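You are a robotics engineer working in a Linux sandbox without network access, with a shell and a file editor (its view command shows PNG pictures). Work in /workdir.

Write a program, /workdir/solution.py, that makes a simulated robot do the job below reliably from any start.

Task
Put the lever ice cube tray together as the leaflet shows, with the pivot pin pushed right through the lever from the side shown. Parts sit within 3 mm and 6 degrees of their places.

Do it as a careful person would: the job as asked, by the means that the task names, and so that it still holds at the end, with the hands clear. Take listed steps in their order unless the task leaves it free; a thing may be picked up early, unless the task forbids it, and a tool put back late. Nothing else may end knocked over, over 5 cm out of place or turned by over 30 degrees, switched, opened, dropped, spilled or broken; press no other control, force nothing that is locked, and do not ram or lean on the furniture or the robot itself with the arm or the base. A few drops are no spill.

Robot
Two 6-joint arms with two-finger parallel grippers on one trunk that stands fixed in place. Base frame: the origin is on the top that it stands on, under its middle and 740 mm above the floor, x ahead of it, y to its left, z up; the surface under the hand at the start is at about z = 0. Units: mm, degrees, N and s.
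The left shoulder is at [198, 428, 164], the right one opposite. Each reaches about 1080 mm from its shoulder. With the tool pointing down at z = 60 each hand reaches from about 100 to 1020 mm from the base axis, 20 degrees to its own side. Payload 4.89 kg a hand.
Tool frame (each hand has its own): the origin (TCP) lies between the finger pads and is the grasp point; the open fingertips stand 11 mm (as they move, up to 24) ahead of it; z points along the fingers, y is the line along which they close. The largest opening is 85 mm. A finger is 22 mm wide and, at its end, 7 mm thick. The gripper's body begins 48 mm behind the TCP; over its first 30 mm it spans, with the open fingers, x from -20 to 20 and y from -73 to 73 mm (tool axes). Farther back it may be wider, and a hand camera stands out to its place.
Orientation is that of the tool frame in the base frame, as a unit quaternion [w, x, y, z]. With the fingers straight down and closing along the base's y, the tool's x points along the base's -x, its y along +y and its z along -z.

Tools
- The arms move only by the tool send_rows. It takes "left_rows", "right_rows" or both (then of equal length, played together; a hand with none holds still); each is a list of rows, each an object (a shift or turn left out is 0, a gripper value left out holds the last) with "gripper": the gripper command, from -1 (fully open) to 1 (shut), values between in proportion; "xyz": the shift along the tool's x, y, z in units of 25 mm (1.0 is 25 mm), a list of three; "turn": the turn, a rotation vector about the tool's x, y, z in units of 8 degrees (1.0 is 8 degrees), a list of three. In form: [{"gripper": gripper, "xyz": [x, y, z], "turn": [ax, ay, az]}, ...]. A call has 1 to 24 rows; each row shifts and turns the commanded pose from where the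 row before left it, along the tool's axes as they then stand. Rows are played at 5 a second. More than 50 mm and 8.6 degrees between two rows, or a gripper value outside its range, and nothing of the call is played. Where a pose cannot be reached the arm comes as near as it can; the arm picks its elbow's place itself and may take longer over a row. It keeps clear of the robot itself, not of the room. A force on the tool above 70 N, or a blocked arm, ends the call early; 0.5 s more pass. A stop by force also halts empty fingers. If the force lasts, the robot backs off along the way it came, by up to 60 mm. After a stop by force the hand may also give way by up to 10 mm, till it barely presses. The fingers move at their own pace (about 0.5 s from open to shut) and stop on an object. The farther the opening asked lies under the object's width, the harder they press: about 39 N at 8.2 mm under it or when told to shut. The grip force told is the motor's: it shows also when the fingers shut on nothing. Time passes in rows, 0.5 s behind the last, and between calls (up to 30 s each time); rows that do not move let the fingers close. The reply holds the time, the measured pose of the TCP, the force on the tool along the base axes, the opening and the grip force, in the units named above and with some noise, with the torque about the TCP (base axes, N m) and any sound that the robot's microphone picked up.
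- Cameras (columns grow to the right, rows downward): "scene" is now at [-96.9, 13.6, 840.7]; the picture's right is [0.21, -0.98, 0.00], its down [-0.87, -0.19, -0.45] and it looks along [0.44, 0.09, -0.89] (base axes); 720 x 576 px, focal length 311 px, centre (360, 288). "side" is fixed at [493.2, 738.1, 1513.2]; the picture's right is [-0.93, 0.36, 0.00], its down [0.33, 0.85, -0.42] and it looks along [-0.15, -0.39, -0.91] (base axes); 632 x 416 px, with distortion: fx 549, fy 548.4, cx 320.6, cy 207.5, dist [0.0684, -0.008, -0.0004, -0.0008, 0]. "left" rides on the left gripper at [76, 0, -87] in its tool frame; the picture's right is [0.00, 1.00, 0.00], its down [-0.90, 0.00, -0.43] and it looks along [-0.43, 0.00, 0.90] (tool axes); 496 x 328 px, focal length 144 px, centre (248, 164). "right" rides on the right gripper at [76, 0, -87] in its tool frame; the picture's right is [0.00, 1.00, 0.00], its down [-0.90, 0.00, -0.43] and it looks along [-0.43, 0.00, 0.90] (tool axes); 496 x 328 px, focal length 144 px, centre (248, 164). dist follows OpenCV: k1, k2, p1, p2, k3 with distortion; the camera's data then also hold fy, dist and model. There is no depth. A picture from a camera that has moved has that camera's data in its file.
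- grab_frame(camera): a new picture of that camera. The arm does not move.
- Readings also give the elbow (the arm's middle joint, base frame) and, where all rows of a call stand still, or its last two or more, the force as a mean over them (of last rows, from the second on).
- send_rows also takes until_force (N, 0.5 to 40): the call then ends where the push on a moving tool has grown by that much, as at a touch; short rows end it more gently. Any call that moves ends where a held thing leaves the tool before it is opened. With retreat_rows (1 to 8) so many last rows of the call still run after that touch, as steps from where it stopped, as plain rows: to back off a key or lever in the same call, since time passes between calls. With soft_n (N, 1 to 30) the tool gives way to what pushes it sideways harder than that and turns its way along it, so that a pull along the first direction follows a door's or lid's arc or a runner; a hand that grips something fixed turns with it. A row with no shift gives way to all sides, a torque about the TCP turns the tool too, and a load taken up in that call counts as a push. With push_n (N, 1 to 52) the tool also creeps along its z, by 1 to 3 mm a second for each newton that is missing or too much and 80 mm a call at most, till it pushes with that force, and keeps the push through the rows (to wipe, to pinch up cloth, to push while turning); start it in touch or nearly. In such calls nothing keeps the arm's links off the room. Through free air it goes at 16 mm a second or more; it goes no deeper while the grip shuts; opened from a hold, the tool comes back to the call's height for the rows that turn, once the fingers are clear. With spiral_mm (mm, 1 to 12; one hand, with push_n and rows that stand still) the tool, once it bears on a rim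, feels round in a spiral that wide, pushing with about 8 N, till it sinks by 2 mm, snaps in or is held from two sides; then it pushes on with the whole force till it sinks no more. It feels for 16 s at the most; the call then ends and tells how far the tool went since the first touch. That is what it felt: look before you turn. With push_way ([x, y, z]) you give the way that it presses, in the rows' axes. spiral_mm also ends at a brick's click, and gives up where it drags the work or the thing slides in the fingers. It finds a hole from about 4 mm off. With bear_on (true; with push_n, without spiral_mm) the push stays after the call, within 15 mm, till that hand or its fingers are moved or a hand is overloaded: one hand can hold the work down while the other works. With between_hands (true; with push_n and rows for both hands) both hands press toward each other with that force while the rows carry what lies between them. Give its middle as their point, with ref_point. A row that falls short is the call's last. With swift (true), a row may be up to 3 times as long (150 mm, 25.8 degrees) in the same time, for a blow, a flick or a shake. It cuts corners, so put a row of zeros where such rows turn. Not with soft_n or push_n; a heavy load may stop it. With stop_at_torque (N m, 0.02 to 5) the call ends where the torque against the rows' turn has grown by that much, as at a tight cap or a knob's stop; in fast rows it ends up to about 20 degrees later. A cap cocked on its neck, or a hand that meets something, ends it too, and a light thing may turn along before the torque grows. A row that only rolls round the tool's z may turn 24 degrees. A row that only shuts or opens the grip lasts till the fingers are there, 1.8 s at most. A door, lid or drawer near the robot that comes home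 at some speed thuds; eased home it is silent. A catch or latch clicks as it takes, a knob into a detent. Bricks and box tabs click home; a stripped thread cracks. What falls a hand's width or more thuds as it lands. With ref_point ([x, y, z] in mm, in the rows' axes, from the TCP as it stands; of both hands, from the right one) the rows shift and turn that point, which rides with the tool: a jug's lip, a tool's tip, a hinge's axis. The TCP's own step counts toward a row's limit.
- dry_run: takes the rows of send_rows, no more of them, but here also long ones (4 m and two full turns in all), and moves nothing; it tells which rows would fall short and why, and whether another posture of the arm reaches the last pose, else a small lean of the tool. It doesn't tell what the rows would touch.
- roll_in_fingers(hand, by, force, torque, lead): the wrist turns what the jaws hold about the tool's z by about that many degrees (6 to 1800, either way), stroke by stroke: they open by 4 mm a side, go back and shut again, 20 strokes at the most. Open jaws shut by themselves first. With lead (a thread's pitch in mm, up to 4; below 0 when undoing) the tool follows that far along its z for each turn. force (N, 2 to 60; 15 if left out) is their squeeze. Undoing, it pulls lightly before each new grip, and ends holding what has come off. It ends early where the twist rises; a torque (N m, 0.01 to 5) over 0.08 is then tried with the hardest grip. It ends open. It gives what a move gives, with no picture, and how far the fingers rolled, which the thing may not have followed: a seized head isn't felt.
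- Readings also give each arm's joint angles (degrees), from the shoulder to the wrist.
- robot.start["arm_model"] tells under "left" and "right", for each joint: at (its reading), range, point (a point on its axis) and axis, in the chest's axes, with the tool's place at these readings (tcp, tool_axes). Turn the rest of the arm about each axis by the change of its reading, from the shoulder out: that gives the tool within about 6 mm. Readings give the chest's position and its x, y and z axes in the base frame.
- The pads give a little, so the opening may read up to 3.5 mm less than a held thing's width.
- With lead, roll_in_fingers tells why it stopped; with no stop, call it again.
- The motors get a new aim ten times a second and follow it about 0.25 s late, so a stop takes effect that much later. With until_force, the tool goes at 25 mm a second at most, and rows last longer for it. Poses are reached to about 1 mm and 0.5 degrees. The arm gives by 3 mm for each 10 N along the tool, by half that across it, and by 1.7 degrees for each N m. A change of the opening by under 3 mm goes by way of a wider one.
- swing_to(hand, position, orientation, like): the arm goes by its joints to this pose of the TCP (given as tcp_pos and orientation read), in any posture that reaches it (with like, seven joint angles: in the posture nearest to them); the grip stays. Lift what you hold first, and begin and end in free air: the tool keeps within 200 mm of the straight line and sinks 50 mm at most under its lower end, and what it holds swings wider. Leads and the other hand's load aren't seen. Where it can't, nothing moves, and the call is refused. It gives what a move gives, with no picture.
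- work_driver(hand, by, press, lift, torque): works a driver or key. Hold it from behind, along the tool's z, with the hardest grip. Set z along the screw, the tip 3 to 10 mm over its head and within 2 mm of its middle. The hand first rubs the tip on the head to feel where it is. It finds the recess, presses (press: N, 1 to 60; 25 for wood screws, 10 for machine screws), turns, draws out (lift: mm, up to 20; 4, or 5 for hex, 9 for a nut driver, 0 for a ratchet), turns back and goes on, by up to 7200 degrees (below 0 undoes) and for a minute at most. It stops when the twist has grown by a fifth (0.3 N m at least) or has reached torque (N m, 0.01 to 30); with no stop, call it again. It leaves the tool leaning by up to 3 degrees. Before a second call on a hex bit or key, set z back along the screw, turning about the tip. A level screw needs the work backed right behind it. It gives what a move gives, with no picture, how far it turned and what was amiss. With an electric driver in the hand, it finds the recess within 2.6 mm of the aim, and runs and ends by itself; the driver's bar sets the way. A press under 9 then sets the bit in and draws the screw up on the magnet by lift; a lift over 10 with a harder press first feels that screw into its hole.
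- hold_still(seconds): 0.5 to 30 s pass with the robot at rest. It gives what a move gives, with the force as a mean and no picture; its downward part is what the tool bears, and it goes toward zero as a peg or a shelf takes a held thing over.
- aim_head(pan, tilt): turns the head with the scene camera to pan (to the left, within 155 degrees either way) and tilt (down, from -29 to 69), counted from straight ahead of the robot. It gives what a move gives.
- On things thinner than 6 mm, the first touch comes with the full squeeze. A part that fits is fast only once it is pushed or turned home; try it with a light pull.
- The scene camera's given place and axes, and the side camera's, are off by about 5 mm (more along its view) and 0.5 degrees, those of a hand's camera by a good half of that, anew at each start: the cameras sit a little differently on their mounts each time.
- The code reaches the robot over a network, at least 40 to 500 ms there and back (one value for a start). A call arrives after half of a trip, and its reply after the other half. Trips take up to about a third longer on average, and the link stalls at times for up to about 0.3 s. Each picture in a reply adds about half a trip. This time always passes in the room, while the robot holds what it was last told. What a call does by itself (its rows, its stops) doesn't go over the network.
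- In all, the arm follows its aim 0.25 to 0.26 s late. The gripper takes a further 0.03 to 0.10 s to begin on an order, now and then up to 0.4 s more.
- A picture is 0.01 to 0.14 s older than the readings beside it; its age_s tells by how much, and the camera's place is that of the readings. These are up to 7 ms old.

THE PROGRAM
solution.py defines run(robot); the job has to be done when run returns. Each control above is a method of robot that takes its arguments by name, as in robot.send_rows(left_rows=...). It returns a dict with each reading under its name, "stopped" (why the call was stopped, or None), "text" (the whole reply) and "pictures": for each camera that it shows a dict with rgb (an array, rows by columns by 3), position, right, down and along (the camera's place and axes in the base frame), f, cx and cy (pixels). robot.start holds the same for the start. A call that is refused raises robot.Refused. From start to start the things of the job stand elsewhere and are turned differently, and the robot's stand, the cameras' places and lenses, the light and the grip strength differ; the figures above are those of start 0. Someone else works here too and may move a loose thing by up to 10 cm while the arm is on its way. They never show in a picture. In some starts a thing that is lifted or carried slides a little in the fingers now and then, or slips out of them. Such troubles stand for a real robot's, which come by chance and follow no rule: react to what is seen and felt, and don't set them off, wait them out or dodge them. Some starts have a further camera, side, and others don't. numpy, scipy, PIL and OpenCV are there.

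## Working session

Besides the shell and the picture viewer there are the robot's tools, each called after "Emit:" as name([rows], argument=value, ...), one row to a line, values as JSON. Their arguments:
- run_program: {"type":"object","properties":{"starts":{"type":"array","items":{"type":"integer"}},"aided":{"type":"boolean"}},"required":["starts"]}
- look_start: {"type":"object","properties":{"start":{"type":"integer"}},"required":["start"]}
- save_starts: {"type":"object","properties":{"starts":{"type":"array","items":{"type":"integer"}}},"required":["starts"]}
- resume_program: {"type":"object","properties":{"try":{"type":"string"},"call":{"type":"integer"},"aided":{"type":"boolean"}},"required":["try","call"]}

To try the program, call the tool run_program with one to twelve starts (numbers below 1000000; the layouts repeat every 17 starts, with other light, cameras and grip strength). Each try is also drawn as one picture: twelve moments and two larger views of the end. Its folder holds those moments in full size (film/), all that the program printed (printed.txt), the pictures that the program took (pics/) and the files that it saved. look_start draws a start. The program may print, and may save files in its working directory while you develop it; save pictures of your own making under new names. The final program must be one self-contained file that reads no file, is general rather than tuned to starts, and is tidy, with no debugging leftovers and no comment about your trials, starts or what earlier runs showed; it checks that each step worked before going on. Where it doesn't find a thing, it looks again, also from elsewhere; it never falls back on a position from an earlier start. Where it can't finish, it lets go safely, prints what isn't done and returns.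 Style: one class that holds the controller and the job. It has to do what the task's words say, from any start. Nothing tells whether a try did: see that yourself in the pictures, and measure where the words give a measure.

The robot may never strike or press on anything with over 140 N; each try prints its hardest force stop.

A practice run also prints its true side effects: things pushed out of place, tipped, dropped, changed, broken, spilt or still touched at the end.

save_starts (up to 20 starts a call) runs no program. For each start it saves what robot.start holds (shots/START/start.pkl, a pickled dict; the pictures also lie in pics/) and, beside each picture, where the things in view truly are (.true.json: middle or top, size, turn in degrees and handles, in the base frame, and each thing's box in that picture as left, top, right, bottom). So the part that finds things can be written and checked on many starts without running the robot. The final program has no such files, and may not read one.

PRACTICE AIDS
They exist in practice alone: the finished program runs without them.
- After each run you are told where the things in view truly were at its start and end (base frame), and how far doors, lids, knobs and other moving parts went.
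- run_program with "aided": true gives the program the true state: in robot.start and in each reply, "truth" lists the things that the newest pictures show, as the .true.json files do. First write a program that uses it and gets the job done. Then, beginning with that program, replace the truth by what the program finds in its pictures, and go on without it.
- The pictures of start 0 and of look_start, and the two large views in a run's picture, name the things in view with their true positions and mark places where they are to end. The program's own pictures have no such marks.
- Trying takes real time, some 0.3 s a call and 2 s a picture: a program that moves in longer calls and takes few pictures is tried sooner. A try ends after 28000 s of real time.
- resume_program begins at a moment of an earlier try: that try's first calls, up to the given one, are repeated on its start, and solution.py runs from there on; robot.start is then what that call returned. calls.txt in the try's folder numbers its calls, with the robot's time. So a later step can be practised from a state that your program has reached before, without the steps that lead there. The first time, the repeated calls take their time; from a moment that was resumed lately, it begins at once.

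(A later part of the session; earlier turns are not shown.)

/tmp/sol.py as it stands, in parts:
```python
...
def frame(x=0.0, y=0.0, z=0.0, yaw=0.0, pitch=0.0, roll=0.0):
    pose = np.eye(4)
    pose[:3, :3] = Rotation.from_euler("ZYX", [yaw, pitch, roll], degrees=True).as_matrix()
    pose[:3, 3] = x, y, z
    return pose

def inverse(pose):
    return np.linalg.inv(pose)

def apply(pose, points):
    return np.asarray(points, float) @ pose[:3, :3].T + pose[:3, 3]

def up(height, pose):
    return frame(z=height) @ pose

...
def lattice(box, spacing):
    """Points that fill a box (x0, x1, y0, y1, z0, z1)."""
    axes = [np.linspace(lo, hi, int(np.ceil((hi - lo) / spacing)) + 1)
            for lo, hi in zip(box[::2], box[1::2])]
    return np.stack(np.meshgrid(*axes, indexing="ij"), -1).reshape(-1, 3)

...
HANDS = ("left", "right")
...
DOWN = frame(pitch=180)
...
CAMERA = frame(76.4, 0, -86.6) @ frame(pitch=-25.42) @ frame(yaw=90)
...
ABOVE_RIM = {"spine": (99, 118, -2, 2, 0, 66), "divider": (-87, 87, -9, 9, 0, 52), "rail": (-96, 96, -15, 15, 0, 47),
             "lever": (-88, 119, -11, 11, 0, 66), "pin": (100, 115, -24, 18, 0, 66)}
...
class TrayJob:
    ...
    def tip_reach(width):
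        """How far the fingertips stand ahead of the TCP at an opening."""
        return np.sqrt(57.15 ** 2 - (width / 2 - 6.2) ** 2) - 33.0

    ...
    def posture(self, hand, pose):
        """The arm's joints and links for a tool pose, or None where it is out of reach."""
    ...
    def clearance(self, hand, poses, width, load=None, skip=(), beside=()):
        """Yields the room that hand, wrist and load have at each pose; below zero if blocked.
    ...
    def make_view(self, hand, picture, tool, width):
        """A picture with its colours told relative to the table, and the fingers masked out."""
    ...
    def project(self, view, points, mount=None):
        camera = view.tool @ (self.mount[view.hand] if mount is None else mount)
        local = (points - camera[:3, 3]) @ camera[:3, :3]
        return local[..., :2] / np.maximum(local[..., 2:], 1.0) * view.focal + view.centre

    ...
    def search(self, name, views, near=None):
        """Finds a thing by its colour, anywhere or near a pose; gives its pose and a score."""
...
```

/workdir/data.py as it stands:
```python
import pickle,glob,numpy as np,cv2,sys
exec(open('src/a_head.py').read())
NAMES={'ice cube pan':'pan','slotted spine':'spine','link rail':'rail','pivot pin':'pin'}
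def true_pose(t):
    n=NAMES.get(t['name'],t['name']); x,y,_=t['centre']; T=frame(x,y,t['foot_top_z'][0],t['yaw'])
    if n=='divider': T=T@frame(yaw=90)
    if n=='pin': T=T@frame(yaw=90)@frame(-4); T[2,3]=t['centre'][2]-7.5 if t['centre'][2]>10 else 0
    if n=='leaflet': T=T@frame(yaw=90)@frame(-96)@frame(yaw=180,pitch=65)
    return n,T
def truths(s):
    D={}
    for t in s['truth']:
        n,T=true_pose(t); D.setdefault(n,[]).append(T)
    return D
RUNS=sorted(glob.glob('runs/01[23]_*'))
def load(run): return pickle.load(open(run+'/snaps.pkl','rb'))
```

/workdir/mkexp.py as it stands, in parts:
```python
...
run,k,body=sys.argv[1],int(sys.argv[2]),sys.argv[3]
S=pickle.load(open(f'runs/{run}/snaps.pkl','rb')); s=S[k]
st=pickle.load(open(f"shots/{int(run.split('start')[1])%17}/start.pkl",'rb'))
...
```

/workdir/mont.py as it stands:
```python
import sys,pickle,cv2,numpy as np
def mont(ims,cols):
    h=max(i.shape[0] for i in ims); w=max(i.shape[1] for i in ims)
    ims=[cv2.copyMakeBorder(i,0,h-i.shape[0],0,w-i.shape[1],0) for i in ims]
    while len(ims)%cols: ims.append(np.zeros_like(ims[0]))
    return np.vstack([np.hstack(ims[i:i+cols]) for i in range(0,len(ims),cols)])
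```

```bash
cd /workdir && cat mock.py; cat t_lever.py | head -30; cat runs/022_start51/log.txt | grep -v "align pan" | cut -c1-170
```

```text
import sys,pickle,time,glob,json,traceback,inspect as ins
from data import *
exec(''.join(open(f'src/{n}.py').read() for n in('a_head','b_motion','c_vision','d_job')))
np.set_printoptions(precision=1,suppress=True,linewidth=190)
class Robot:
    class Refused(Exception): pass
    def dry_run(self,**k): return {'text':''}
class Mock(TrayJob):
    def call(self,control,**k):
        if control!='send_rows': return {}
        fn=[f.function for f in ins.stack(0)]
        for h in HANDS:
            rows=k.get(h+'_rows')
            if not rows: continue
            T=self.tool(h)
            for r in rows:
                step=np.array(list(np.array(r.get('xyz',[0,0,0]))*25)+list(np.array(r.get('turn',[0,0,0]))*8))
                assert np.linalg.norm(step[:3])<=50 and np.linalg.norm(step[3:])<=8.6,(fn[:5],step)
                T=T@nudge(step); self.state['t']+=.2
                if 'gripper' in r:
                    w=42.5*(1-r['gripper'])
                    if 'pick' in fn and w==0: w=self.cur.width
                    self.state[h+'_width']=w
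            self.state['t']+=.8
            if 'until_force' in k and 'touch_down' in fn: T=up(7,T)
            if 'until_force' in k and 'lower_in' in fn and 'slide' not in fn: T=up(3,T)
            x,y,z,w=Rotation.from_matrix(T[:3,:3]).as_quat()
            self.state[h+'_tcp_pos']=T[:3,3]; self.state[h+'_orientation']=[w,x,y,z]
        return {'stopped':None}
    def pick(self,p):
        self.cur=p; self.notes.append(f"{p.hand[0]}{p.name[:3]}{'' if abs(p.grip[2,0])<.01 else round(np.degrees(np.arcsin(p.grip[2,0])))}"); r=super().pick(p); self.W[p.name]=None; return r
    def look(self,h): return SimpleNamespace(hand=h)
    def search(self,n,v,near=None): return (self.W[n] if self.W.get(n) is not None else self.known[n]),.9
    def align(self,n,g,v,*a,**k): return (self.W[n] if self.W.get(n) is not None and n!='divider' and n!='pan' else g[0]),.9
    def fit(self,n,p,*a,**k): return p,.9
    def go(self,h,T,*a,**k):
        r=super().go(h,T,*a,**k)
        if not r: self.fails.append(ins.stack(0)[1].function[:4])
        return r
def world(run):
    T={}
    for s in load(run)[:10]:
        for n,L in truths(s).items(): T.setdefault(n,L[0])
    return T
if __name__=='__main__':
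  from collections import Counter
  seen=set()
  for run in RUNS:
    n=int(run.split('start')[1])%17
    if n in seen or (len(sys.argv)>1 and str(n) not in sys.argv[1:]): continue
    seen.add(n); r=Robot(); r.start=pickle.load(open(f'shots/{n}/start.pkl','rb'))
    j=Mock(r); j.W=world(run); j.notes=[]; j.fails=[]; t=time.time()
    try: j.run()
    except Exception: traceback.print_exc()
    print(n,f"sim {j.state['t']:.0f} cpu {time.time()-t:.0f}",' '.join(j.notes),dict(Counter(j.fails)),flush=True)
import pickle,glob,sys,numpy as np
from types import SimpleNamespace
import solution as s
from solution import *
np.set_printoptions(precision=1,suppress=True,linewidth=200)
st=pickle.load(open('shots/0/start.pkl','rb'))
job=TrayJob(SimpleNamespace(start=st))
for run in sorted(glob.glob('runs/019_*')+glob.glob('runs/016_*')):
    S=pickle.load(open(run+'/snaps.pkl','rb'))
    I=[i for i,x in enumerate(S) if x['tag'].startswith('push_in/approach')][:1]+[i for i,x in enumerate(S) if 'offset_in_tray' in x['tag']][-1:]
    for i in I:
        x=S[i]; job.mount[x['hand']]=x['mount']
        v=job.make_view(x['hand'],x['pic'],x['tool'],x['width'])
        pan,sh=job.align('pan',[x['known']['pan']],[v])
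        seat=frame(15.5,0,47)
        pose,share=job.align('lever',[pan@seat],[v],9,11,4)
        t=[t for t in x['truth'] if t['name']=='lever'][0]
        off=inverse(pan@seat)@pose
        true=(np.array(t['centre'])-(pan@seat)[:3,3])@pan[:3,:3]
        print(run[5:],i,f'{sh:.2f} {share:.2f}','off',off[:2,3],f'{heading(off):.1f}','true',true[:2],f"{wrap(t['yaw']-heading(pan),180):.1f}",'fork',apply(off,[92,0,0])[1].round(1))
  38   search leaflet 0.65 
  38   search pan 0.89 err [0.6 0.1 0. ] 0.6 tilt 0
  38   search spine stand 0.79 err [-1.4 -0.5  0. ] -0.2 tilt 0
  38   search divider stand 0.69 
  38   search rail 0.48 err [-8.   4.4  0. ] -0.4 tilt 0
  38   search lever 0.66 err [-1.7 -2.3  0. ] -0.7 tilt 0
  38   search pin 0.67 err [1.8 4.2 0. ] 25.5 tilt 90
  38  seek ['leaflet', 'pan', 'spine stand', 'divider stand', 'rail', 'lever', 'pin']
  68    fit cal 0.91 5 err [-0.8  0.4  0. ] 0.0 tilt 0
  78    align spine 0.92 err [-0.  -0.8  0.3] -0.3 tilt 0 #10
  91   pick right spine True grip [ 7.2  0.  29.3] x [-1.  0. -0.] w 2.4
 107  lower_in spine True off [-0.4  0.2 -0.4] F [-1.  -0.5 -1.5] w 2.4
 120   touch_down -0.0
 132   touch_down 0.1
 132  seated spine True
 173    fit cal 0.90 5 err [-0.7  0.6  0. ] 0.2 tilt 0
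 176    align divider 0.95 err [0.5 0.  0.3] -0.1 tilt 0 #18
 187   pick left divider True grip [ 0.3 -0.  50.1] x [ 1. -0. -0.] w 2.3
 201  lower_in divider True off [-0.9  0.1 -5.8] F [-0.1 -0.4 -2.4] w 2.3
 212   touch_down -0.1
 212  seated divider True
 215    align divider 0.97 err [0.2 0.5 0.3] -0.1 tilt 0 #20
 227   pick left divider True grip [ 0.2 -0.  52. ] x [ 1. -0. -0.] w 2.5
 241  lower_in divider True off [-0.3  0.7 -3.9] F [-0.1  0.6 -2.5] w 2.5
 253   touch_down 0.1
 253  seated divider True
 256    align divider 0.96 err [0.5 0.3 0.3] -0.1 tilt 0 #22
 267    STOP take/pick stopped in row 8 (left hand): the held thing left the tool; the commanded pose is now the measured one None
 269   pick left divider False grip [ 0.  -0.  50.1] x [ 1. -0. -0.] w 26.8
 272    align divider 0.97 err [0.4 0.  0.3] 0.6 tilt 0 #23
 286   pick left divider True grip [ 1.2 -0.  50.9] x [ 1. -0. -0.] w 2.3
 301  lower_in divider True off [ 0.8 -0.  -5.3] F [ 0.5 -0.8 -0.7] w 2.3
 311   touch_down -0.0
 311  seated divider True
 315    align divider 0.97 err [0.1 0.6 0.3] 0.1 tilt 0 #25
 329   pick left divider True grip [ 1.9 -0.  51.2] x [ 1. -0. -0.] w 2.5
 344  lower_in divider True off [-0.3 -0.7 -4.6] F [ 0.5  0.6 -1.5] w 2.5
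 354   touch_down -0.0
 354  seated divider True
 358    align divider 0.96 err [-0.2  0.2  0.3] 0.2 tilt 0 #27
 369   pick left divider True grip [ 0.  -0.  50.9] x [ 1. -0. -0.] w 2.5
 385  lower_in divider True off [-1.2  0.7 -5. ] F [ 0.1 -0.2 -2.2] w 2.5
 397   touch_down -0.1
 397  seated divider True
 402    align divider 0.94 err [ 0.4 -0.3  0.3] -0.1 tilt 0 #29
 414   pick left divider True grip [-21.2   0.   44.5] x [ 1. -0. -0.] w 2.7
 420      INHAND divider [ 0.1 -0.  -2.1] tilt 3
 430  lower_in divider True off [-0.5  0.6 -0.6] F [ 0.1  0.6 -1.2] w 2.7
 441   touch_down -0.0
 441  seated divider True
 454    align rail 0.67 err [-0.  -0.7  0. ] -0.6 tilt 0 #31
 466   pick right rail True grip [ 0.5  0.  16. ] x [-1.  0. -0.] w 29.6
 469       STOP lower_in/approach/locate/inspect/go stopped in row 11 (right hand): the held thing left the tool; the commanded pose is now the measured one None
 471      go FAIL right [289.  131.7 157.6] 66
 471    locate pan None
 471   approach False [0. 0.]
 471  lower_in rail False off [ 98.5 -83.6 -87.7] F [ 0.5 -0.5 -0.8] w 0.0
 473    align rail 0.60 err [-1.7 -0.4  0. ] -0.6 tilt 5 #32
 476    align rail 0.44 err [ 6.5 -0.9 12. ] -0.7 tilt 5 #33
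 476   locate rail False
 512    search rail 0.60 err [ 1.9  2.  12. ] -1.1 tilt 5
 512   seek ['rail']
 517    align rail 0.54 err [-0.1 -1.   0. ] -0.9 tilt 5 #38
 526   pick right rail True grip [ 1.3  0.  24.8] x [-1.  0. -0.] w 29.9
 530      INHAND rail [-0.2 -0.3  8.7] tilt 5
 530     search pan 0.39 err [-97.8   0.2   0. ] 0.6 tilt 0
 542      INHAND rail [-0.7  0.2  8.5] tilt 3
 542     search pan 0.46 err [-3.1 -0.5  0. ] 0.5 tilt 0
 545   approach True [-1.5  0. ]
 556      INHAND rail [-0.2 -0.5  8.2] tilt 2
 556     search pan 0.47 err [-57.1  -1.9   0. ] 0.5 tilt 0
 559   approach True [1.5 0. ]
 569      INHAND rail [-0.4  0.5  8.5] tilt 3
 569     search pan 0.45 err [-4.4 -0.8  0. ] 0.5 tilt 0
 572   approach True [0.  1.2]
 583      INHAND rail [-0.2 -0.1  4. ] tilt 1
 583     search pan 0.49 err [-4.3 -1.   0. ] -0.4 tilt 0
 586   approach True [ 0.  -1.2]
 596      INHAND rail [-0.3 -0.5  4.2] tilt 0
 596     search pan 0.50 err [-4.3 -1.   0. ] -0.4 tilt 0
 598   approach True [-3.5  0. ]
 608      INHAND rail [-0.3  0.2  4.3] tilt 0
 608     search pan 0.50 err [-1.7 -0.8  0. ] -0.4 tilt 0
 611   approach True [3.5 0. ]
 618  lower_in rail True off [ -4.1  -0.  -11.9] F [-0.   0.2  0.2] w 29.9
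 628   touch_down 15.0
 628  seated rail False
 636   pick right rail True grip [ 0.1  0.  17. ] x [-1.  0. -0.] w 30.1
 638      INHAND rail [ 5.4 -0.1  0.8] tilt 1
 638     search pan 0.49 err [-1.  -3.1  0. ] -0.4 tilt 0
 651      INHAND rail [ 4.9 -0.6  0.6] tilt 0
 651     search pan 0.43 err [-98.8  -1.3   0. ] -0.4 tilt 0
 653   approach True [-1.5  0. ]
 662      INHAND rail [ 5.6 -0.   1.5] tilt 0
 662     search pan 0.44 err [-101.9    0.1    0. ] -0.4 tilt 0
 665   approach True [1.5 0. ]
 674      INHAND rail [4.9 0.1 0.9] tilt 1
 674     search pan 0.44 err [-79.8  -3.1   0. ] 0.6 tilt 0
 677   approach True [0.  1.2]
 686      INHAND rail [5.2 0.1 1.3] tilt 1
 686     search pan 0.45 err [-71.2   0.7   0. ] 0.5 tilt 0
 688   approach True [ 0.  -1.2]
 696  lower_in rail True off [ -1.2  -1.6 -14.8] F [ 0.3  0.7 -0. ] w 29.5
 705   touch_down 15.1
 705  seated rail False
 714   pick right rail True grip [-0.1  0.  16.9] x [-1.  0. -0.] w 29.7
 726  put_back rail None
 728    align rail 0.54 err [-0.7 -0.5  0. ] 0.4 tilt 5 #51
 739   pick right rail True grip [-0.8  0.  25.6] x [-1.  0. -0.] w 30.0
 743      INHAND rail [-1.  -0.5  8.3] tilt 4
 743     search pan 0.44 err [-83.8   0.2   0. ] -0.4 tilt 0
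 757      INHAND rail [-0.3 -0.3  7.8] tilt 2
 757     search pan 0.48 err [-31.    1.8   0. ] 0.5 tilt 0
 759   approach True [-1.5  0. ]
 769      INHAND rail [-0.4 -0.5  7.5] tilt 2
 769     search pan 0.44 err [-82.2  -0.6   0. ] 0.5 tilt 0
 772   approach True [1.5 0. ]
 782      INHAND rail [-1.  -0.3  8. ] tilt 2
 782     search pan 0.49 err [-3.  -1.5  0. ] 0.5 tilt 0
 784   approach True [0.  1.2]
 796      INHAND rail [-0.7  0.2  8. ] tilt 2
 796     search pan 0.47 err [-28.7  -0.6   0. ] 0.5 tilt 0
 799   approach True [ 0.  -1.2]
 809      INHAND rail [-0.9 -0.1  4.8] tilt 0
 809     search pan 0.51 err [ 0.  -2.7  0. ] -0.4 tilt 0
 812   approach True [-3.5  0. ]
 822      INHAND rail [-1.2 -0.2  4.9] tilt 1
 822     search pan 0.51 err [-0.7 -1.6  0. ] -0.4 tilt 0
 824   approach True [3.5 0. ]
 830  lower_in rail True off [ -3.5   0.8 -11.3] F [ 0.4 -0.1  0.7] w 30.0
 841   touch_down -1.0
 841  seated rail True
 846    align lever 0.73 err [-0.6 -0.   0. ] -0.5 tilt 0 #59
 856   pick right lever True grip [30.6 -0.  27.2] x [ 1.  -0.  -0.2] w 21.9
 861      INHAND lever [ 0.7 -0.4 -4.8] tilt 15
 861     search pan 0.59 err [-56.2   1.4   0. ] 0.6 tilt 0
 864   approach True [-2.  -0.4]
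 875  lower_in lever True off [ 2.4  0.2 -2.7] F [-0.7 -0.4 -0.3] w 21.9
 885   touch_down -0.0
 887    align lever 0.67 err [ 0.4 -1.   0. ] 0.3 tilt 0 #61
 887   offset_in_tray lever (array([ 1.4, -0.9]), np.float64(0.2))
 887  seated lever True
 887     go FAIL right [514.7  -8.6  78.4] 8
 890    align pin 0.81 err [ 0.4 -0.4  0. ] 1.0 tilt 90 #62
 902   pick right pin True grip [-16.1   0.   24.7] x [ 1. -0. -0.] w 14.9
 909   approach True [-32.   0.]
 913   pivot_place [234.1   4.1   0. ]
 916   pivot_place [234.1   4.3   0. ]
 918   pivot_place [234.6   4.2   0. ]
 921   pivot_place [233.8   4.6   0. ]
 923  push_in pin True off [-0.2 -0.2  0.8] F [-1.9 -0.4 -5.6] w 14.9
 928    align pin 0.56 err [ 0.3 -0.4  2.5] 1.0 tilt 95 #68
 928   offset_in_tray pin (array([ 0.2, -0.7]), np.float64(0.8))
 930    align pin 0.76 err [0.3 0.1 2.5] -0.4 tilt 95 #69
 930   offset_in_tray pin (array([ 0.4, -0.3]), np.float64(-0.6))
 930  seated pin True
The tray is assembled.
 940  END [('spine', [0.0, 0.0, 16.0], 0, 1), ('rail', [0.9, 0.4, 23.0], 1, 0), ('lever', [15.6, -0.7, 38.0], 2, 0), ('pin', [108.2, -2.4, 39.0], 0, 95)]
 940  cpu 36.915254699
```

```bash
cd /workdir && cat > t_49.py <<'EOF'
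import pickle,sys,numpy as np
from types import SimpleNamespace
exec(''.join(open(f'src/{n}.py').read() for n in('a_head','b_motion','c_vision','d_job')))
np.set_printoptions(precision=1,suppress=True,linewidth=200)
st=pickle.load(open('shots/15/start.pkl','rb'))
L=pickle.load(open('runs/022_start49/log.pkl','rb'))
S=pickle.load(open('runs/022_start49/snaps.pkl','rb'))
job=TrayJob(SimpleNamespace(start=st))
print(job.base)
x=S[28]; job.known=dict(x['known']); job.tray_height=66; job.contents['pan'].add(ABOVE_RIM['spine'])
name,grip=x['load']; origin=job.known['divider']
load=SimpleNamespace(name=name,grip=grip,width=2.6)
for h in (0,30,66,106):
    p=up(h,origin@grip); a=job.posture('right',p)
    print(h,p[:3,3],a and (a.room,a.roll),next(job.clearance('right',[p],2.6,load)))
for c in L:
    if 294<c['reply'].get('t',0)<301: print(c['tag'],c['control'],c['reply']['text'][:200])
pan=job.known['pan']; print(pan)
for hand in HANDS:
  for place,tips in((0,27),(21,20),(-21,20),(32,20),(-32,20)):
    for flip in(0,180):
        g=frame(place,0,tips)@frame(yaw=flip)@DOWN@frame(z=-job.tip_reach(2.6))
        p=pan@frame(-85,0,4,-90)@g; a=job.posture(hand,p)
        print(hand,place,flip,p[:3,3],a and round(a.room),round(next(job.clearance(hand,[p],10.6,None,('divider',),('pan',))),1))
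EOF
python3 t_49.py
```

```text
{'left': array([ 59.9, 420. , 164.1]), 'right': array([  59.9, -420. ,  164.1])}
0 [308.5 349.5  57.9] (np.float64(88.21877149804243), np.float64(67.01725860395555)) -15.381068390622836
30 [308.5 349.5  87.9] (np.float64(83.24369197247756), np.float64(67.01725860395555)) -4.300000000000011
66 [308.5 349.5 123.9] (np.float64(75.6877386529053), np.float64(67.01725860395555)) 0.6428197555764257
106 [308.5 349.5 163.9] (np.float64(65.32518896643592), np.float64(67.01725860395555)) -17.1524371396767
lower_in send_rows t: 294.7
left_tcp_pos: [258.4, 787.5, 322.8]
left_orientation: [0.0, -0.501, 0.866, 0.001]
left_ft_force: [0.2, 0.8, 0.4]
left_torque: [-0.01, -0.01, 0.01]
left_width: 85.2
left_grasp_force: 0.0
left_
put_back send_rows t: 298.1
left_tcp_pos: [258.4, 787.5, 322.8]
left_orientation: [0.0, -0.501, 0.866, 0.001]
left_ft_force: [0.5, 0.1, 0.3]
left_torque: [0.01, 0.01, 0.02]
left_width: 85.2
left_grasp_force: 0.1
left_jo
put_back/release send_rows t: 299.1
left_tcp_pos: [258.4, 787.5, 322.8]
left_orientation: [0.0, -0.501, 0.866, 0.001]
left_ft_force: [0.3, -0.6, -0.4]
left_mean force: [-0.1, 0.18, 0.08]
left_torque: [0.06, 0.0, -0.01]
left_wid
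put_back/release send_rows t: 300.3
left_tcp_pos: [258.4, 787.4, 322.8]
left_orientation: [0.0, -0.501, 0.866, 0.001]
left_ft_force: [0.4, 0.4, -0.1]
left_torque: [-0.02, -0.01, -0.01]
left_width: 85.2
left_grasp_force: 0.0
lef
[[  1.   -0.2   0.  193.4]
 [  0.2   1.    0.   55.4]
 [  0.    0.    1.    0. ]
 [  0.    0.    0.    1. ]]
left 0 0 [109.9  39.1  54.9] 137 -0.9
left 0 180 [109.9  39.1  54.9] 22 -0.9
left 21 0 [114.   18.5  47.9] 154 -4.2
left 21 180 [114.   18.5  47.9] 20 -4.2
left -21 0 [105.9  59.7  47.9] 114 -4.2
left -21 180 [105.9  59.7  47.9] 24 -4.2
left 32 0 [116.1   7.7  47.9] 165 -4.2
left 32 180 [116.1   7.7  47.9] 19 -4.2
left -32 0 [103.8  70.5  47.9] 103 -4.2
left -32 180 [103.8  70.5  47.9] 25 -4.2
right 0 0 [109.9  39.1  54.9] 56 -0.9
right 0 180 [109.9  39.1  54.9] 212 -0.9
right 21 0 [114.   18.5  47.9] 59 -4.2
right 21 180 [114.   18.5  47.9] 190 -4.2
right -21 0 [105.9  59.7  47.9] 53 -4.2
right -21 180 [105.9  59.7  47.9] 229 -4.2
right 32 0 [116.1   7.7  47.9] 61 -4.2
right 32 180 [116.1   7.7  47.9] 180 -4.2
right -32 0 [103.8  70.5  47.9] 52 -4.2
right -32 180 [103.8  70.5  47.9] 240 -4.2
```

```bash
cd /workdir && cat show.py; python3 - <<'EOF'
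import pickle,numpy as np,cv2
S=pickle.load(open('runs/022_start49/snaps.pkl','rb'))
ims=[cv2.resize(S[i]['pic']['rgb'][...,::-1],None,fx=1.6,fy=1.6,interpolation=cv2.INTER_CUBIC) for i in (4,5,6,7,8,9)]
cv2.imwrite('v/a.png',np.vstack([np.hstack(ims[i:i+2]) for i in (0,2,4)]))
for i in (4,5,6,7,8,9): print(S[i]['tool'][:3,3])
EOF
```

```text
import sys,pickle,cv2,numpy as np
from mont import mont
S=pickle.load(open(sys.argv[1]+'/snaps.pkl','rb'))
idx=[int(a) for a in sys.argv[3:]] or range(len(S))
ims=[]
for i in idx:
    s=S[i]; im=s['pic']['rgb'][...,::-1].copy()
    cv2.putText(im,f"{i} {s['hand'][0]} {s['tag']}",(4,14),0,.5,(0,255,255)); ims.append(im)
cv2.imwrite('v/a.png',mont(ims,int(sys.argv[2])))
print(len(S))
[174.6  57.  158.7]
[174.6  57.  158.7]
[207.8 -10.9 159.1]
[219.9  65.8 157.2]
[183.4 138.  157.9]
[169.6  58.5 226.8]
```

View /workdir/v/a.png

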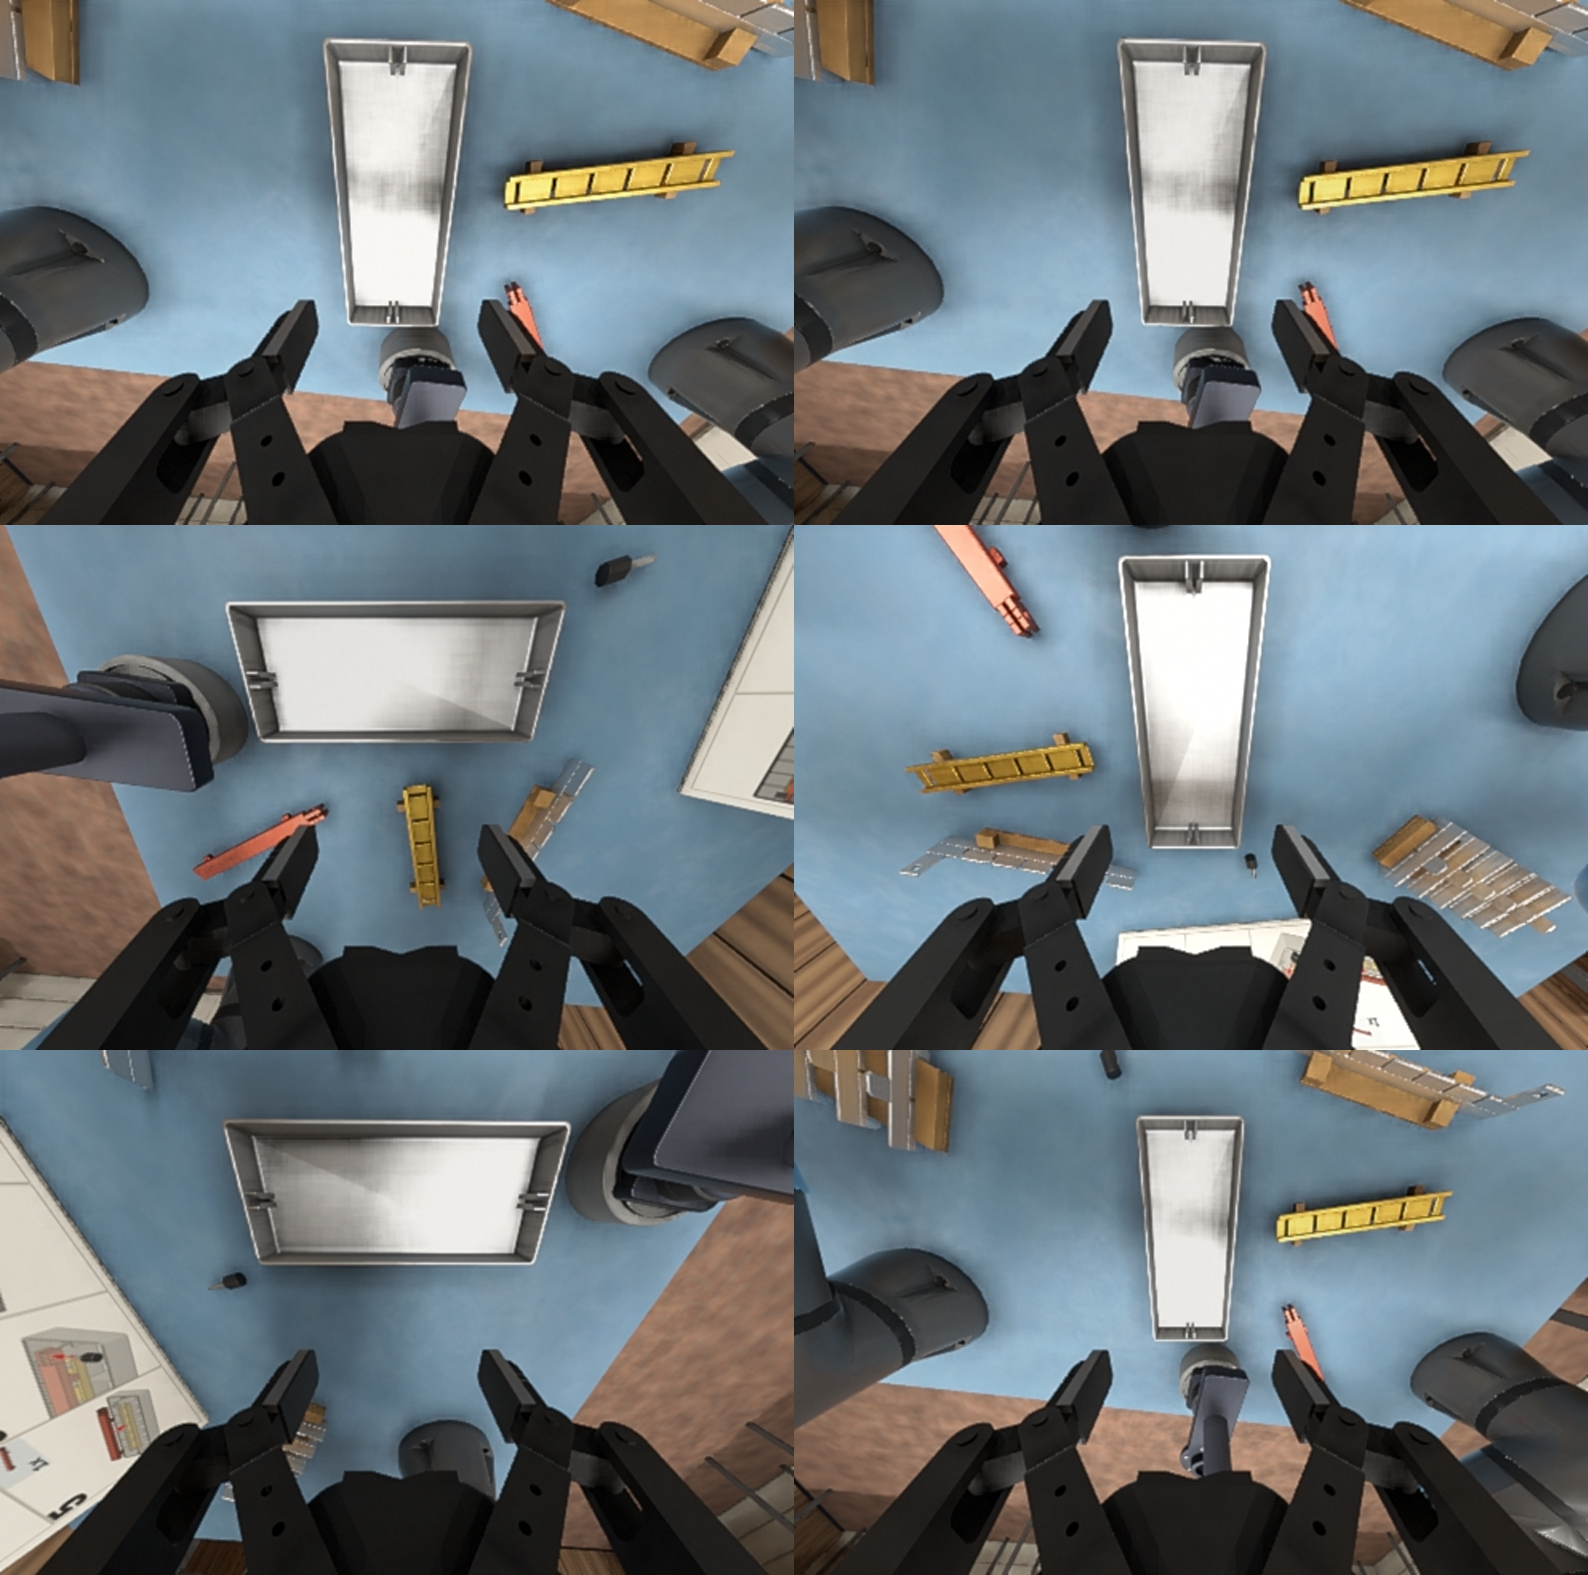

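```bash
cd /workdir && cat > t_trunk.py <<'EOF'
import pickle,sys,numpy as np,glob
from types import SimpleNamespace
exec(''.join(open(f'src/{n}.py').read() for n in('a_head','b_motion','c_vision','d_job')))
st=pickle.load(open('shots/15/start.pkl','rb'))
job=TrayJob(SimpleNamespace(start=st))
S=pickle.load(open('runs/022_start49/snaps.pkl','rb'))
ims=[]
for i in (6,8,4,9):
    x=S[i]; job.mount[x['hand']]=S[12]['mount']
    v=job.make_view(x['hand'],x['pic'],x['tool'],x['width'])
    K=5
    im=cv2.resize(x['pic']['rgb'][...,::-1],None,fx=K,fy=K,interpolation=cv2.INTER_CUBIC)
    im=(255*(im/255.)**0.6).astype(np.uint8)
    P=lambda p:((job.project(v,np.array(p,float))+.5)*K).astype(np.int32)
    a=np.radians(np.arange(0,361,5))
    for r,z,c in ((55,0,(0,255,0)),(55,45,(0,255,255))):
        cv2.polylines(im,[P(np.c_[r*np.cos(a),r*np.sin(a),0*a+z])],False,c,1)
    for z,c in((100,(0,0,255)),(135,(255,0,255))):
        cv2.polylines(im,[P([(-30,-45,z),(50,-45,z),(50,45,z),(-30,45,z)])],False,c,1)
    c=P([(20,0,60)])[0]; x0=int(np.clip(c[0]-380,0,im.shape[1]-760)); y0=int(np.clip(c[1]-330,0,im.shape[0]-660))
    crop=im[y0:y0+660,x0:x0+760].copy(); cv2.putText(crop,f'{i} {x0} {y0}',(5,20),0,.6,(0,255,255)); ims.append(crop)
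cv2.imwrite('v/a.png',np.vstack([np.hstack(ims[:2]),np.hstack(ims[2:])]))
EOF
python3 t_trunk.py
```

```text
(no output)
```

View /workdir/v/a.png

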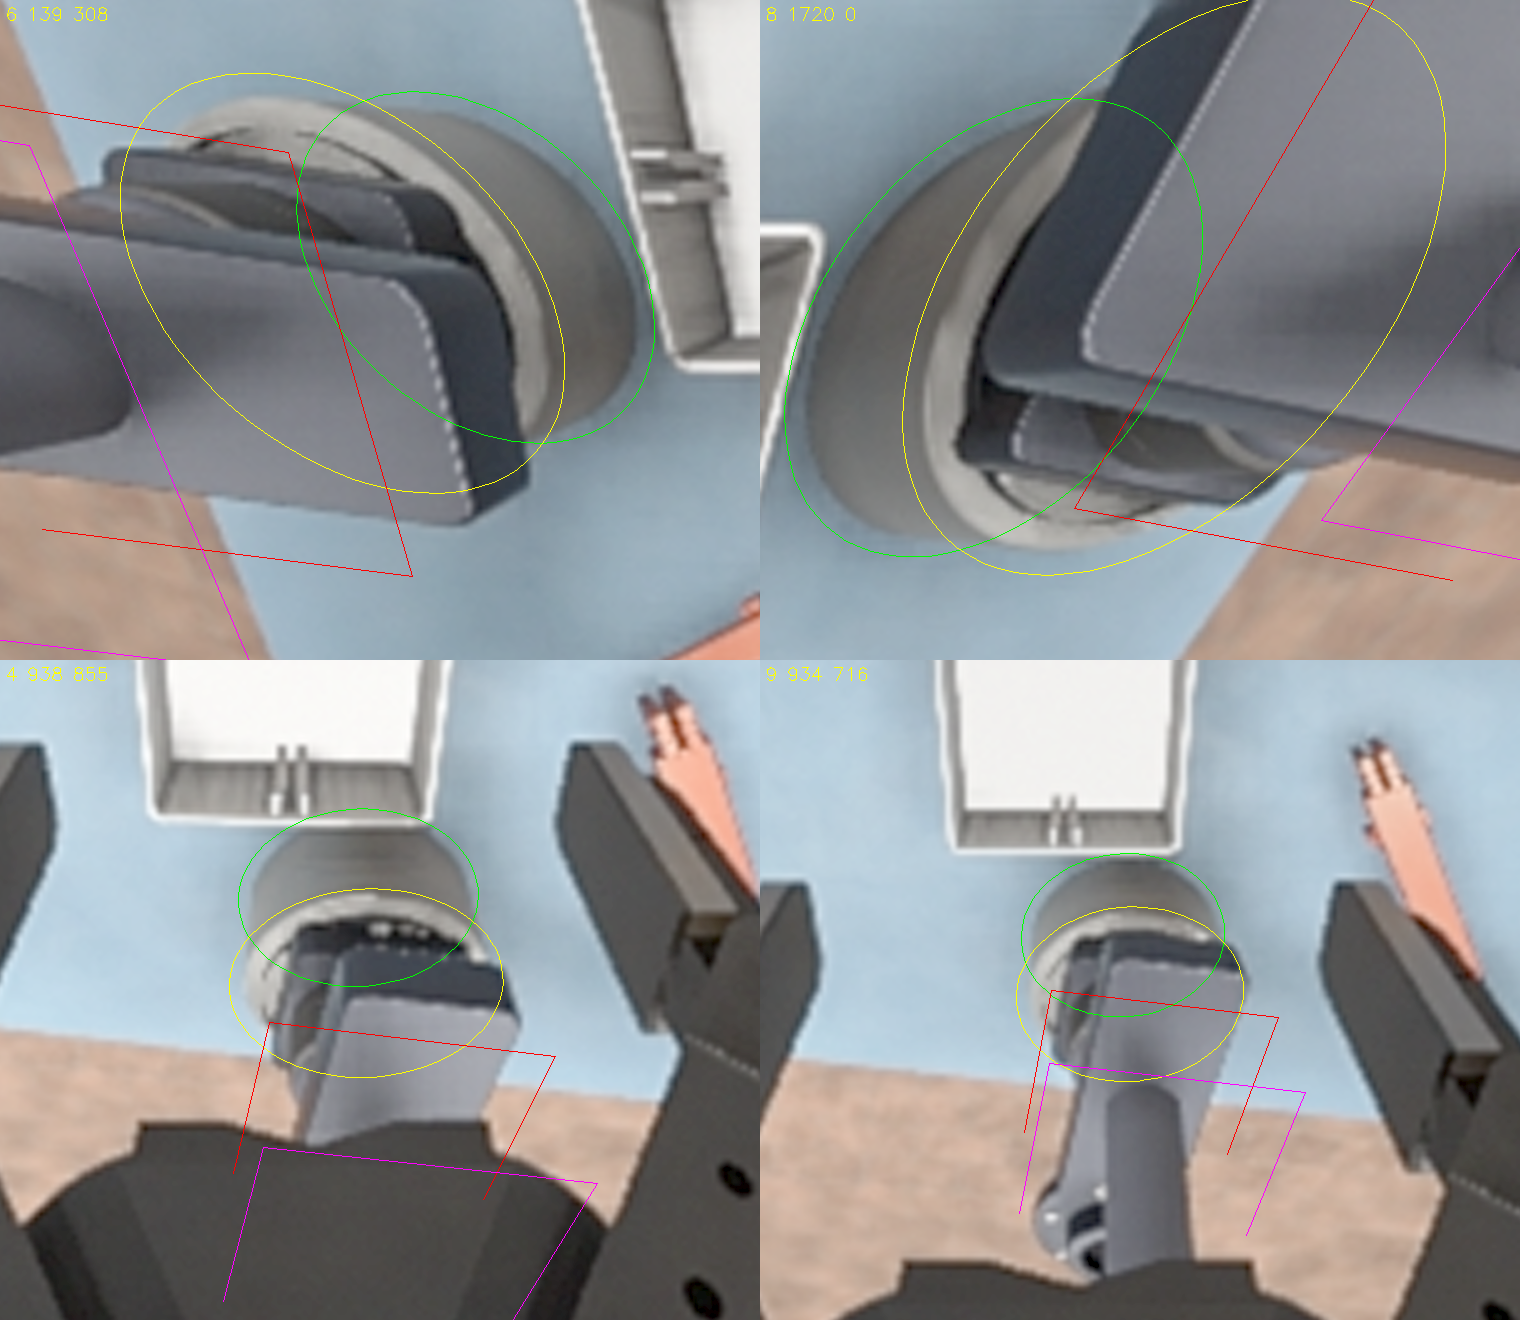

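```bash
cd /workdir && cat > t_trunk2.py <<'EOF'
import pickle,sys,numpy as np,glob
from types import SimpleNamespace
from scipy.optimize import least_squares
exec(''.join(open(f'src/{n}.py').read() for n in('a_head','b_motion','c_vision','d_job')))
np.set_printoptions(precision=1,suppress=True)
st=pickle.load(open('shots/15/start.pkl','rb'))
job=TrayJob(SimpleNamespace(start=st))
S=pickle.load(open('runs/022_start49/snaps.pkl','rb'))
V={}
for i in (6,8,4,9):
    x=S[i]; job.mount[x['hand']]=S[12]['mount']
    V[i]=job.make_view(x['hand'],x['pic'],x['tool'],x['width'])
O={6:(139,308),8:(1720-760,0),4:(938,855-660),9:(934-760,716-660)}
for n,obs in dict(A={6:(415,285),8:(1075,368),4:(340,995),9:(1110,963)},B={6:(470,522),4:(520,1015),9:(1250,980)},low={6:(405,192),8:(1012,460)}).items():
    f=lambda p:np.concatenate([(job.project(V[i],p[None])[0]+.5)*5-np.add(O[i],q) for i,q in obs.items()])
    r=least_squares(f,[50,0,90]); print(n,r.x,r.fun/5)
print(pickle.load(open('runs/022_start49/log.pkl','rb'))[0]['reply'].get('head pan, tilt'))
import glob
for f in sorted(glob.glob('shots/*/start.pkl'))[:20]:
    s=pickle.load(open(f,'rb')); print(f,s.get('head pan, tilt'),s['pictures']['scene']['position'],s['arm_model']['left']['point'][0],s['chest position'])
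EOF
python3 t_trunk2.py
```

```text
A [ 67.1  24.9 101.7] [-1.5 -0.6 -1.6 -0.9  1.2  0.4  0.3  0.5]
B [ 66.  -28.6  99.5] [ 0.   0.2 -0.  -0.1 -0.3  0.1]
low [52.7 37.1 83.4] [-1.7  1.3 -1.6 -0. ]
None
shots/0/start.pkl [12.1, 63.2] [-96.9  13.6 840.7] [60.0, 420.0, 0.0] [0.0, -0.0, 163.8]
shots/1/start.pkl None [ 857.6  973.5 1249.1] [60.0, 420.0, 0.0] [0.0, -0.1, 164.1]
shots/10/start.pkl None [ 596.9 1024.1  790.4] [60.0, 420.0, 0.0] [0.0, 0.1, 164.0]
shots/11/start.pkl None [-319.   983.1 1367.9] [60.0, 420.0, 0.0] [-0.1, 0.0, 164.2]
shots/12/start.pkl [-5.8, 69.4] [-103.9   -5.7  834.2] [60.0, 420.0, 0.0] [-0.0, 0.1, 163.8]
shots/13/start.pkl None [-123.  1051.6 1549.4] [60.0, 420.0, 0.0] [0.0, -0.1, 163.9]
shots/14/start.pkl None [ 391.6 -708.5  863.8] [60.0, 420.0, 0.0] [0.1, 0.1, 164.1]
shots/15/start.pkl None [679.5 537.5 918.2] [60.0, 420.0, 0.0] [-0.1, 0.0, 164.1]
shots/16/start.pkl None [ 107.5 -862.   661.7] [60.0, 420.0, 0.0] [0.1, -0.1, 164.0]
shots/2/start.pkl None [  277.2 -1071.1   924.4] [60.0, 420.0, 0.0] [-0.1, -0.0, 164.1]
shots/3/start.pkl None [ 675.8 -994.9  836.1] [60.0, 420.0, 0.0] [-0.1, -0.0, 164.1]
shots/4/start.pkl None [127.  718.  690.5] [60.0, 420.0, 0.0] [0.1, -0.0, 163.9]
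shots/5/start.pkl None [ -73.5 -868.8  691.8] [60.0, 420.0, 0.0] [0.0, 0.0, 164.1]
shots/6/start.pkl None [ 108.6 -829.2  647.9] [60.0, 420.0, 0.0] [-0.1, 0.0, 164.0]
shots/7/start.pkl None [ 278.2 -711.8  742.7] [60.0, 420.0, 0.0] [0.1, 0.1, 163.9]
shots/8/start.pkl None [-28.4 731.  651.9] [60.0, 420.0, 0.0] [-0.1, 0.2, 163.9]
shots/9/start.pkl None [727.4 763.8 935.1] [60.0, 420.0, 0.0] [0.0, -0.0, 163.7]
```

```bash
cd /workdir && cat > attempts.py <<'EOF'
import glob,re,sys,collections
for f in sorted(glob.glob('runs/*/log.txt')):
    if f[5:8]<sys.argv[1]: continue
    n=0; grip=''; L=open(f).read().split('\n'); hand=[]
    for i,l in enumerate(L):
        if ' pick ' in l and 'True' in l: n=0; grip=l.split('grip')[1].split(' w ')[0]; hand=[]
        if 'approach True' in l: n+=1
        if 'INHAND' in l: hand.append(l.split('INHAND')[1].split(None,1)[1])
        m=re.search(r'lower_in (\w+) (\w+) off (\[.*?\])',l)
        if m and n>(m[1]=='lever')*2:
            res=next((x.split('seated')[1] for x in L[i:i+12] if 'seated' in x),'')
            print(f[5:16],m[1],m[2],'n',n,m[3],res,'| grip',re.sub(r'\s+',' ',grip),'|',hand[:1],hand[-1:])
EOF
python3 attempts.py 016 | cut -c1-230
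```

```text
017_start2/ spine True n 2 [ 1.7  0.  -6.4]  spine False | grip  [ 6.9 0. 28.7] x [ 1. -0. -0.] | ['[ 4.5  0.5 11. ] tilt 0'] ['[ 4.3  0.4 11.1] tilt 0']
017_start5/ divider True n 1 [-1.9  2.  -4.7]  divider True | grip  [-1.1 0. 51.4] x [ 1. -0. -0.] | ['[ 4.3 -0.  11.5] tilt 1'] ['[ 4.5 -0.1 12.1] tilt 0']
017_start5/ lever True n 3 [ 3.5 -1.3 -3.8]  lever True | grip  [-2.9 -0. 25.5] x [ 1. -0. -0.] | ['[ 2.5 -0.3  1.2] tilt 5'] ['[2.9 0.1 0.6] tilt 5']
017_start6/ rail True n 1 [ 2.1 -0.2  0.2]  rail True | grip  [ 0.9 0. 16.3] x [-1. 0. -0.] | [] []
017_start7/ spine True n 2 [ 1.9 -0.9 -5.5]  spine False | grip  [ 6.9 0. 27.8] x [ 1. -0. -0.] | ['[ 4.6  0.5 10.4] tilt 1'] ['[ 1.3 -0.2 10.5] tilt 8']
017_start8/ divider True n 1 [-1.1 -0.2 -4.8]  divider True | grip  [ 0.7 -0. 51.2] x [ 1. -0. -0.] | [] []
018_start10 lever True n 3 [ 2.4 -0.6  0. ]  lever True | grip  [-3.8 -0. 27.3] x [ 1. -0. -0.] | [] []
018_start11 lever True n 3 [  0.9   0.7 -14.6]  lever False | grip  [74. 0. 26.2] x [-1. 0. 0.2] | ['[-0.7  0.2 -2. ] tilt 12'] ['[-0.1 -0.4 -4.4] tilt 14']
018_start12 spine True n 2 [-0.5 -0.2 -5.3]  spine True | grip  [ 7.1 0. 26.8] x [-1. 0. -0.] | ['[ 0.9 -0.2 -6.4] tilt 4'] ['[ 1.5  0.5 -5.2] tilt 1']
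018_start13 spine True n 2 [-1.  -1.1 -6.2]  spine True | grip  [ 7.1 0. 28.4] x [-1. 0. -0.] | ['[-0.8  0.5  6.8] tilt 3'] ['[-0.  -0.4  8. ] tilt 7']
018_start14 divider False n 5 [ 72.8   1.2 -70.7]  | grip  [ 0. -23.6 50.6] x [-0. 0.7 0.7] | ['[-0.5  2.7  0.3] tilt 35'] ['[-0.4  5.8 -0. ] tilt 27']
018_start3/ rail True n 2 [-1.1 -0.2 -8.9]  rail False | grip  [ 0.4 0. 24.1] x [-1. 0. -0.] | [] []
018_start3/ rail True n 2 [-1.3  0.1 -5.2]  rail False | grip  [ 0.6 0. 16.4] x [-1. 0. -0.] | ['[-1.  -0.  -5.4] tilt 179'] ['[-0.2  0.4 -5. ] tilt 180']
018_start3/ rail True n 2 [ -1.7   1.6 -14.1]  rail False | grip  [ 0.3 0. 17.1] x [-1. 0. -0.] | ['[-0.1  0.1 -4.9] tilt 180'] ['[-0.   0.3 -4.8] tilt 180']
018_start4/ spine True n 5 [ -3.9   0.7 -10.5]  spine False | grip  [ 8.2 -0. 28.8] x [ 1. -0. -0.] | ['[0.6 0.  4.8] tilt 5'] ['[-1.5  0.3  4.1] tilt 0']
018_start4/ spine True n 6 [ 3.6 -0.5 -2. ]  | grip  [ 7.8 -0. 27.5] x [ 1. -0. -0.] | ['[-1.7  0.3 -0.8] tilt 8'] ['[-1.7  0.2 -0.8] tilt 8']
018_start4/ divider False n 8 [  7.   -1.5 -81.2]  | grip  [ 0.2 -0. 51.1] x [ 1. -0. -0.] | ['[-1.8  0.6 -0.3] tilt 15'] ['[-1.5 -0.   0.4] tilt 19']
019_start34 divider True n 2 [ 1.7  0.1 -9.6]  divider True | grip  [-0.7 0. 52.1] x [ 1. -0. -0.] | ['[ 0.1 -0.1 -6. ] tilt 1'] ['[ 0.1  0.3 -9.6] tilt 0']
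019_start34 lever True n 3 [ 2.6 -0.6 -0.9]  lever True | grip  [30.7 -0. 27.4] x [ 1. -0. -0.2] | ['[ 0.2 -0.2 -2. ] tilt 15'] ['[ 0.2 -0.2 -2. ] tilt 15']
019_start37 rail True n 2 [-0.5  0.  -6.1]  rail True | grip  [ 0.9 0. 17.2] x [-1. 0. -0.] | ['[-0.3  0.2 -6.2] tilt 0'] ['[-0.1 -0.3 -6. ] tilt 0']
019_start39 divider False n 8 [  6.7  -0.4 -81.2]  divider True | grip  [-0.2 0. 50.8] x [ 1. -0. -0.] | ['[  0.7   0.1 -10. ] tilt 1'] ['[ -6.2   0.4 -12.5] tilt 20']
019_start41 spine True n 2 [ 3.2  0.1 -6.1]  spine True | grip  [ 4.5 0. 26.7] x [ 1. -0. -0.] | ['[ 0.3 -0.4 -5.9] tilt 0'] ['[ 0.2 -0.  -5.7] tilt 0']
019_start44 divider True n 2 [  3.1  -0.4 -12.1]  divider True | grip  [ 0.3 -0. 50.5] x [ 1. -0. -0.] | ['[  0.   -0.  -11.4] tilt 1'] ['[ -0.1  -0.3 -12.3] tilt 1']
022_start49 divider False n 8 [ 57.    0.2 -58.9]  | grip  [-16.3 0. 52.6] x [ 0.8 -0. 0.6] | ['[ 4.7  1.  -4.6] tilt 33'] ['[ 11.3   0.6 -10. ] tilt 19']
022_start50 lever True n 3 [ 1.5  0.  -1.9]  lever True | grip  [83. -0. 27.2] x [ 0.9 -0. -0.5] | ['[-0.4  0.3 -3.1] tilt 33'] ['[-0.2  0.5 -6.3] tilt 36']
022_start51 rail True n 6 [ -4.1  -0.  -11.9]  rail False | grip  [ 1.3 0. 24.8] x [-1. 0. -0.] | ['[-0.2 -0.3  8.7] tilt 5'] ['[-0.3  0.2  4.3] tilt 0']
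022_start51 rail True n 4 [ -1.2  -1.6 -14.8]  rail False | grip  [ 0.1 0. 17. ] x [-1. 0. -0.] | ['[ 5.4 -0.1  0.8] tilt 1'] ['[5.2 0.1 1.3] tilt 1']
022_start51 rail True n 6 [ -3.5   0.8 -11.3]  rail True | grip  [-0.8 0. 25.6] x [-1. 0. -0.] | ['[-1.  -0.5  8.3] tilt 4'] ['[-1.2 -0.2  4.9] tilt 1']
022_start56 lever True n 5 [-1.2  1.4 -1.8]  lever True | grip  [73.6 0. 27.3] x [-1. 0. 0.2] | [] []
```

```bash
cd /workdir && cat > t_trunk3.py <<'EOF'
import pickle,sys,numpy as np,glob,itertools
from types import SimpleNamespace
exec(''.join(open(f'src/{n}.py').read() for n in('a_head','b_motion','c_vision','d_job')))
st=pickle.load(open('shots/15/start.pkl','rb'))
job=TrayJob(SimpleNamespace(start=st))
B=[(-52,52,-52,52,0,50),(-60,56,-40,40,50,86),(-140,69,-31,31,80,104),(-250,10,-35,35,100,400)]
ims=[]
for run in ('022_start51','022_start46','022_start47','022_start50','022_start55','022_start56'):
    S=pickle.load(open(f'runs/{run}/snaps.pkl','rb'))
    def score(x):
        cam=x['tool']@CAMERA; p=apply(inverse(cam),[0,0,80]); 
        px=p[:2]/max(p[2],1)*144
        return np.linalg.norm(p)+1000*(p[2]<0 or abs(px[0])>190 or not -120<px[1]<10)
    x=min(S,key=score); job.mount[x['hand']]=S[-1]['mount'] if S[-1]['hand']==x['hand'] else x['mount']
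    v=job.make_view(x['hand'],x['pic'],x['tool'],x['width'])
    K=4
    im=cv2.resize(x['pic']['rgb'][...,::-1],None,fx=K,fy=K,interpolation=cv2.INTER_CUBIC)
    im=(255*(im/255.)**0.6).astype(np.uint8)
    P=lambda p:((job.project(v,np.array(p,float))+.5)*K).astype(np.int32)
    for b,c in zip(B,((0,255,0),(0,255,255),(0,0,255),(255,0,255))):
        C=lattice(b,999)
        for p,q in itertools.combinations(C,2):
            if (p!=q).sum()==1: cv2.polylines(im,[P(np.linspace(p,q,20))],False,c,1)
    c=P([(0,0,80)])[0]; x0=int(np.clip(c[0]-270,0,im.shape[1]-540)); y0=int(np.clip(c[1]-270,0,im.shape[0]-540))
    crop=im[y0:y0+540,x0:x0+540].copy(); cv2.putText(crop,f'{run}',(5,20),0,.6,(0,255,255)); ims.append(crop)
cv2.imwrite('v/a.png',np.vstack([np.hstack(ims[:3]),np.hstack(ims[3:])]))
EOF
python3 t_trunk3.py
```

```text
(no output)
```

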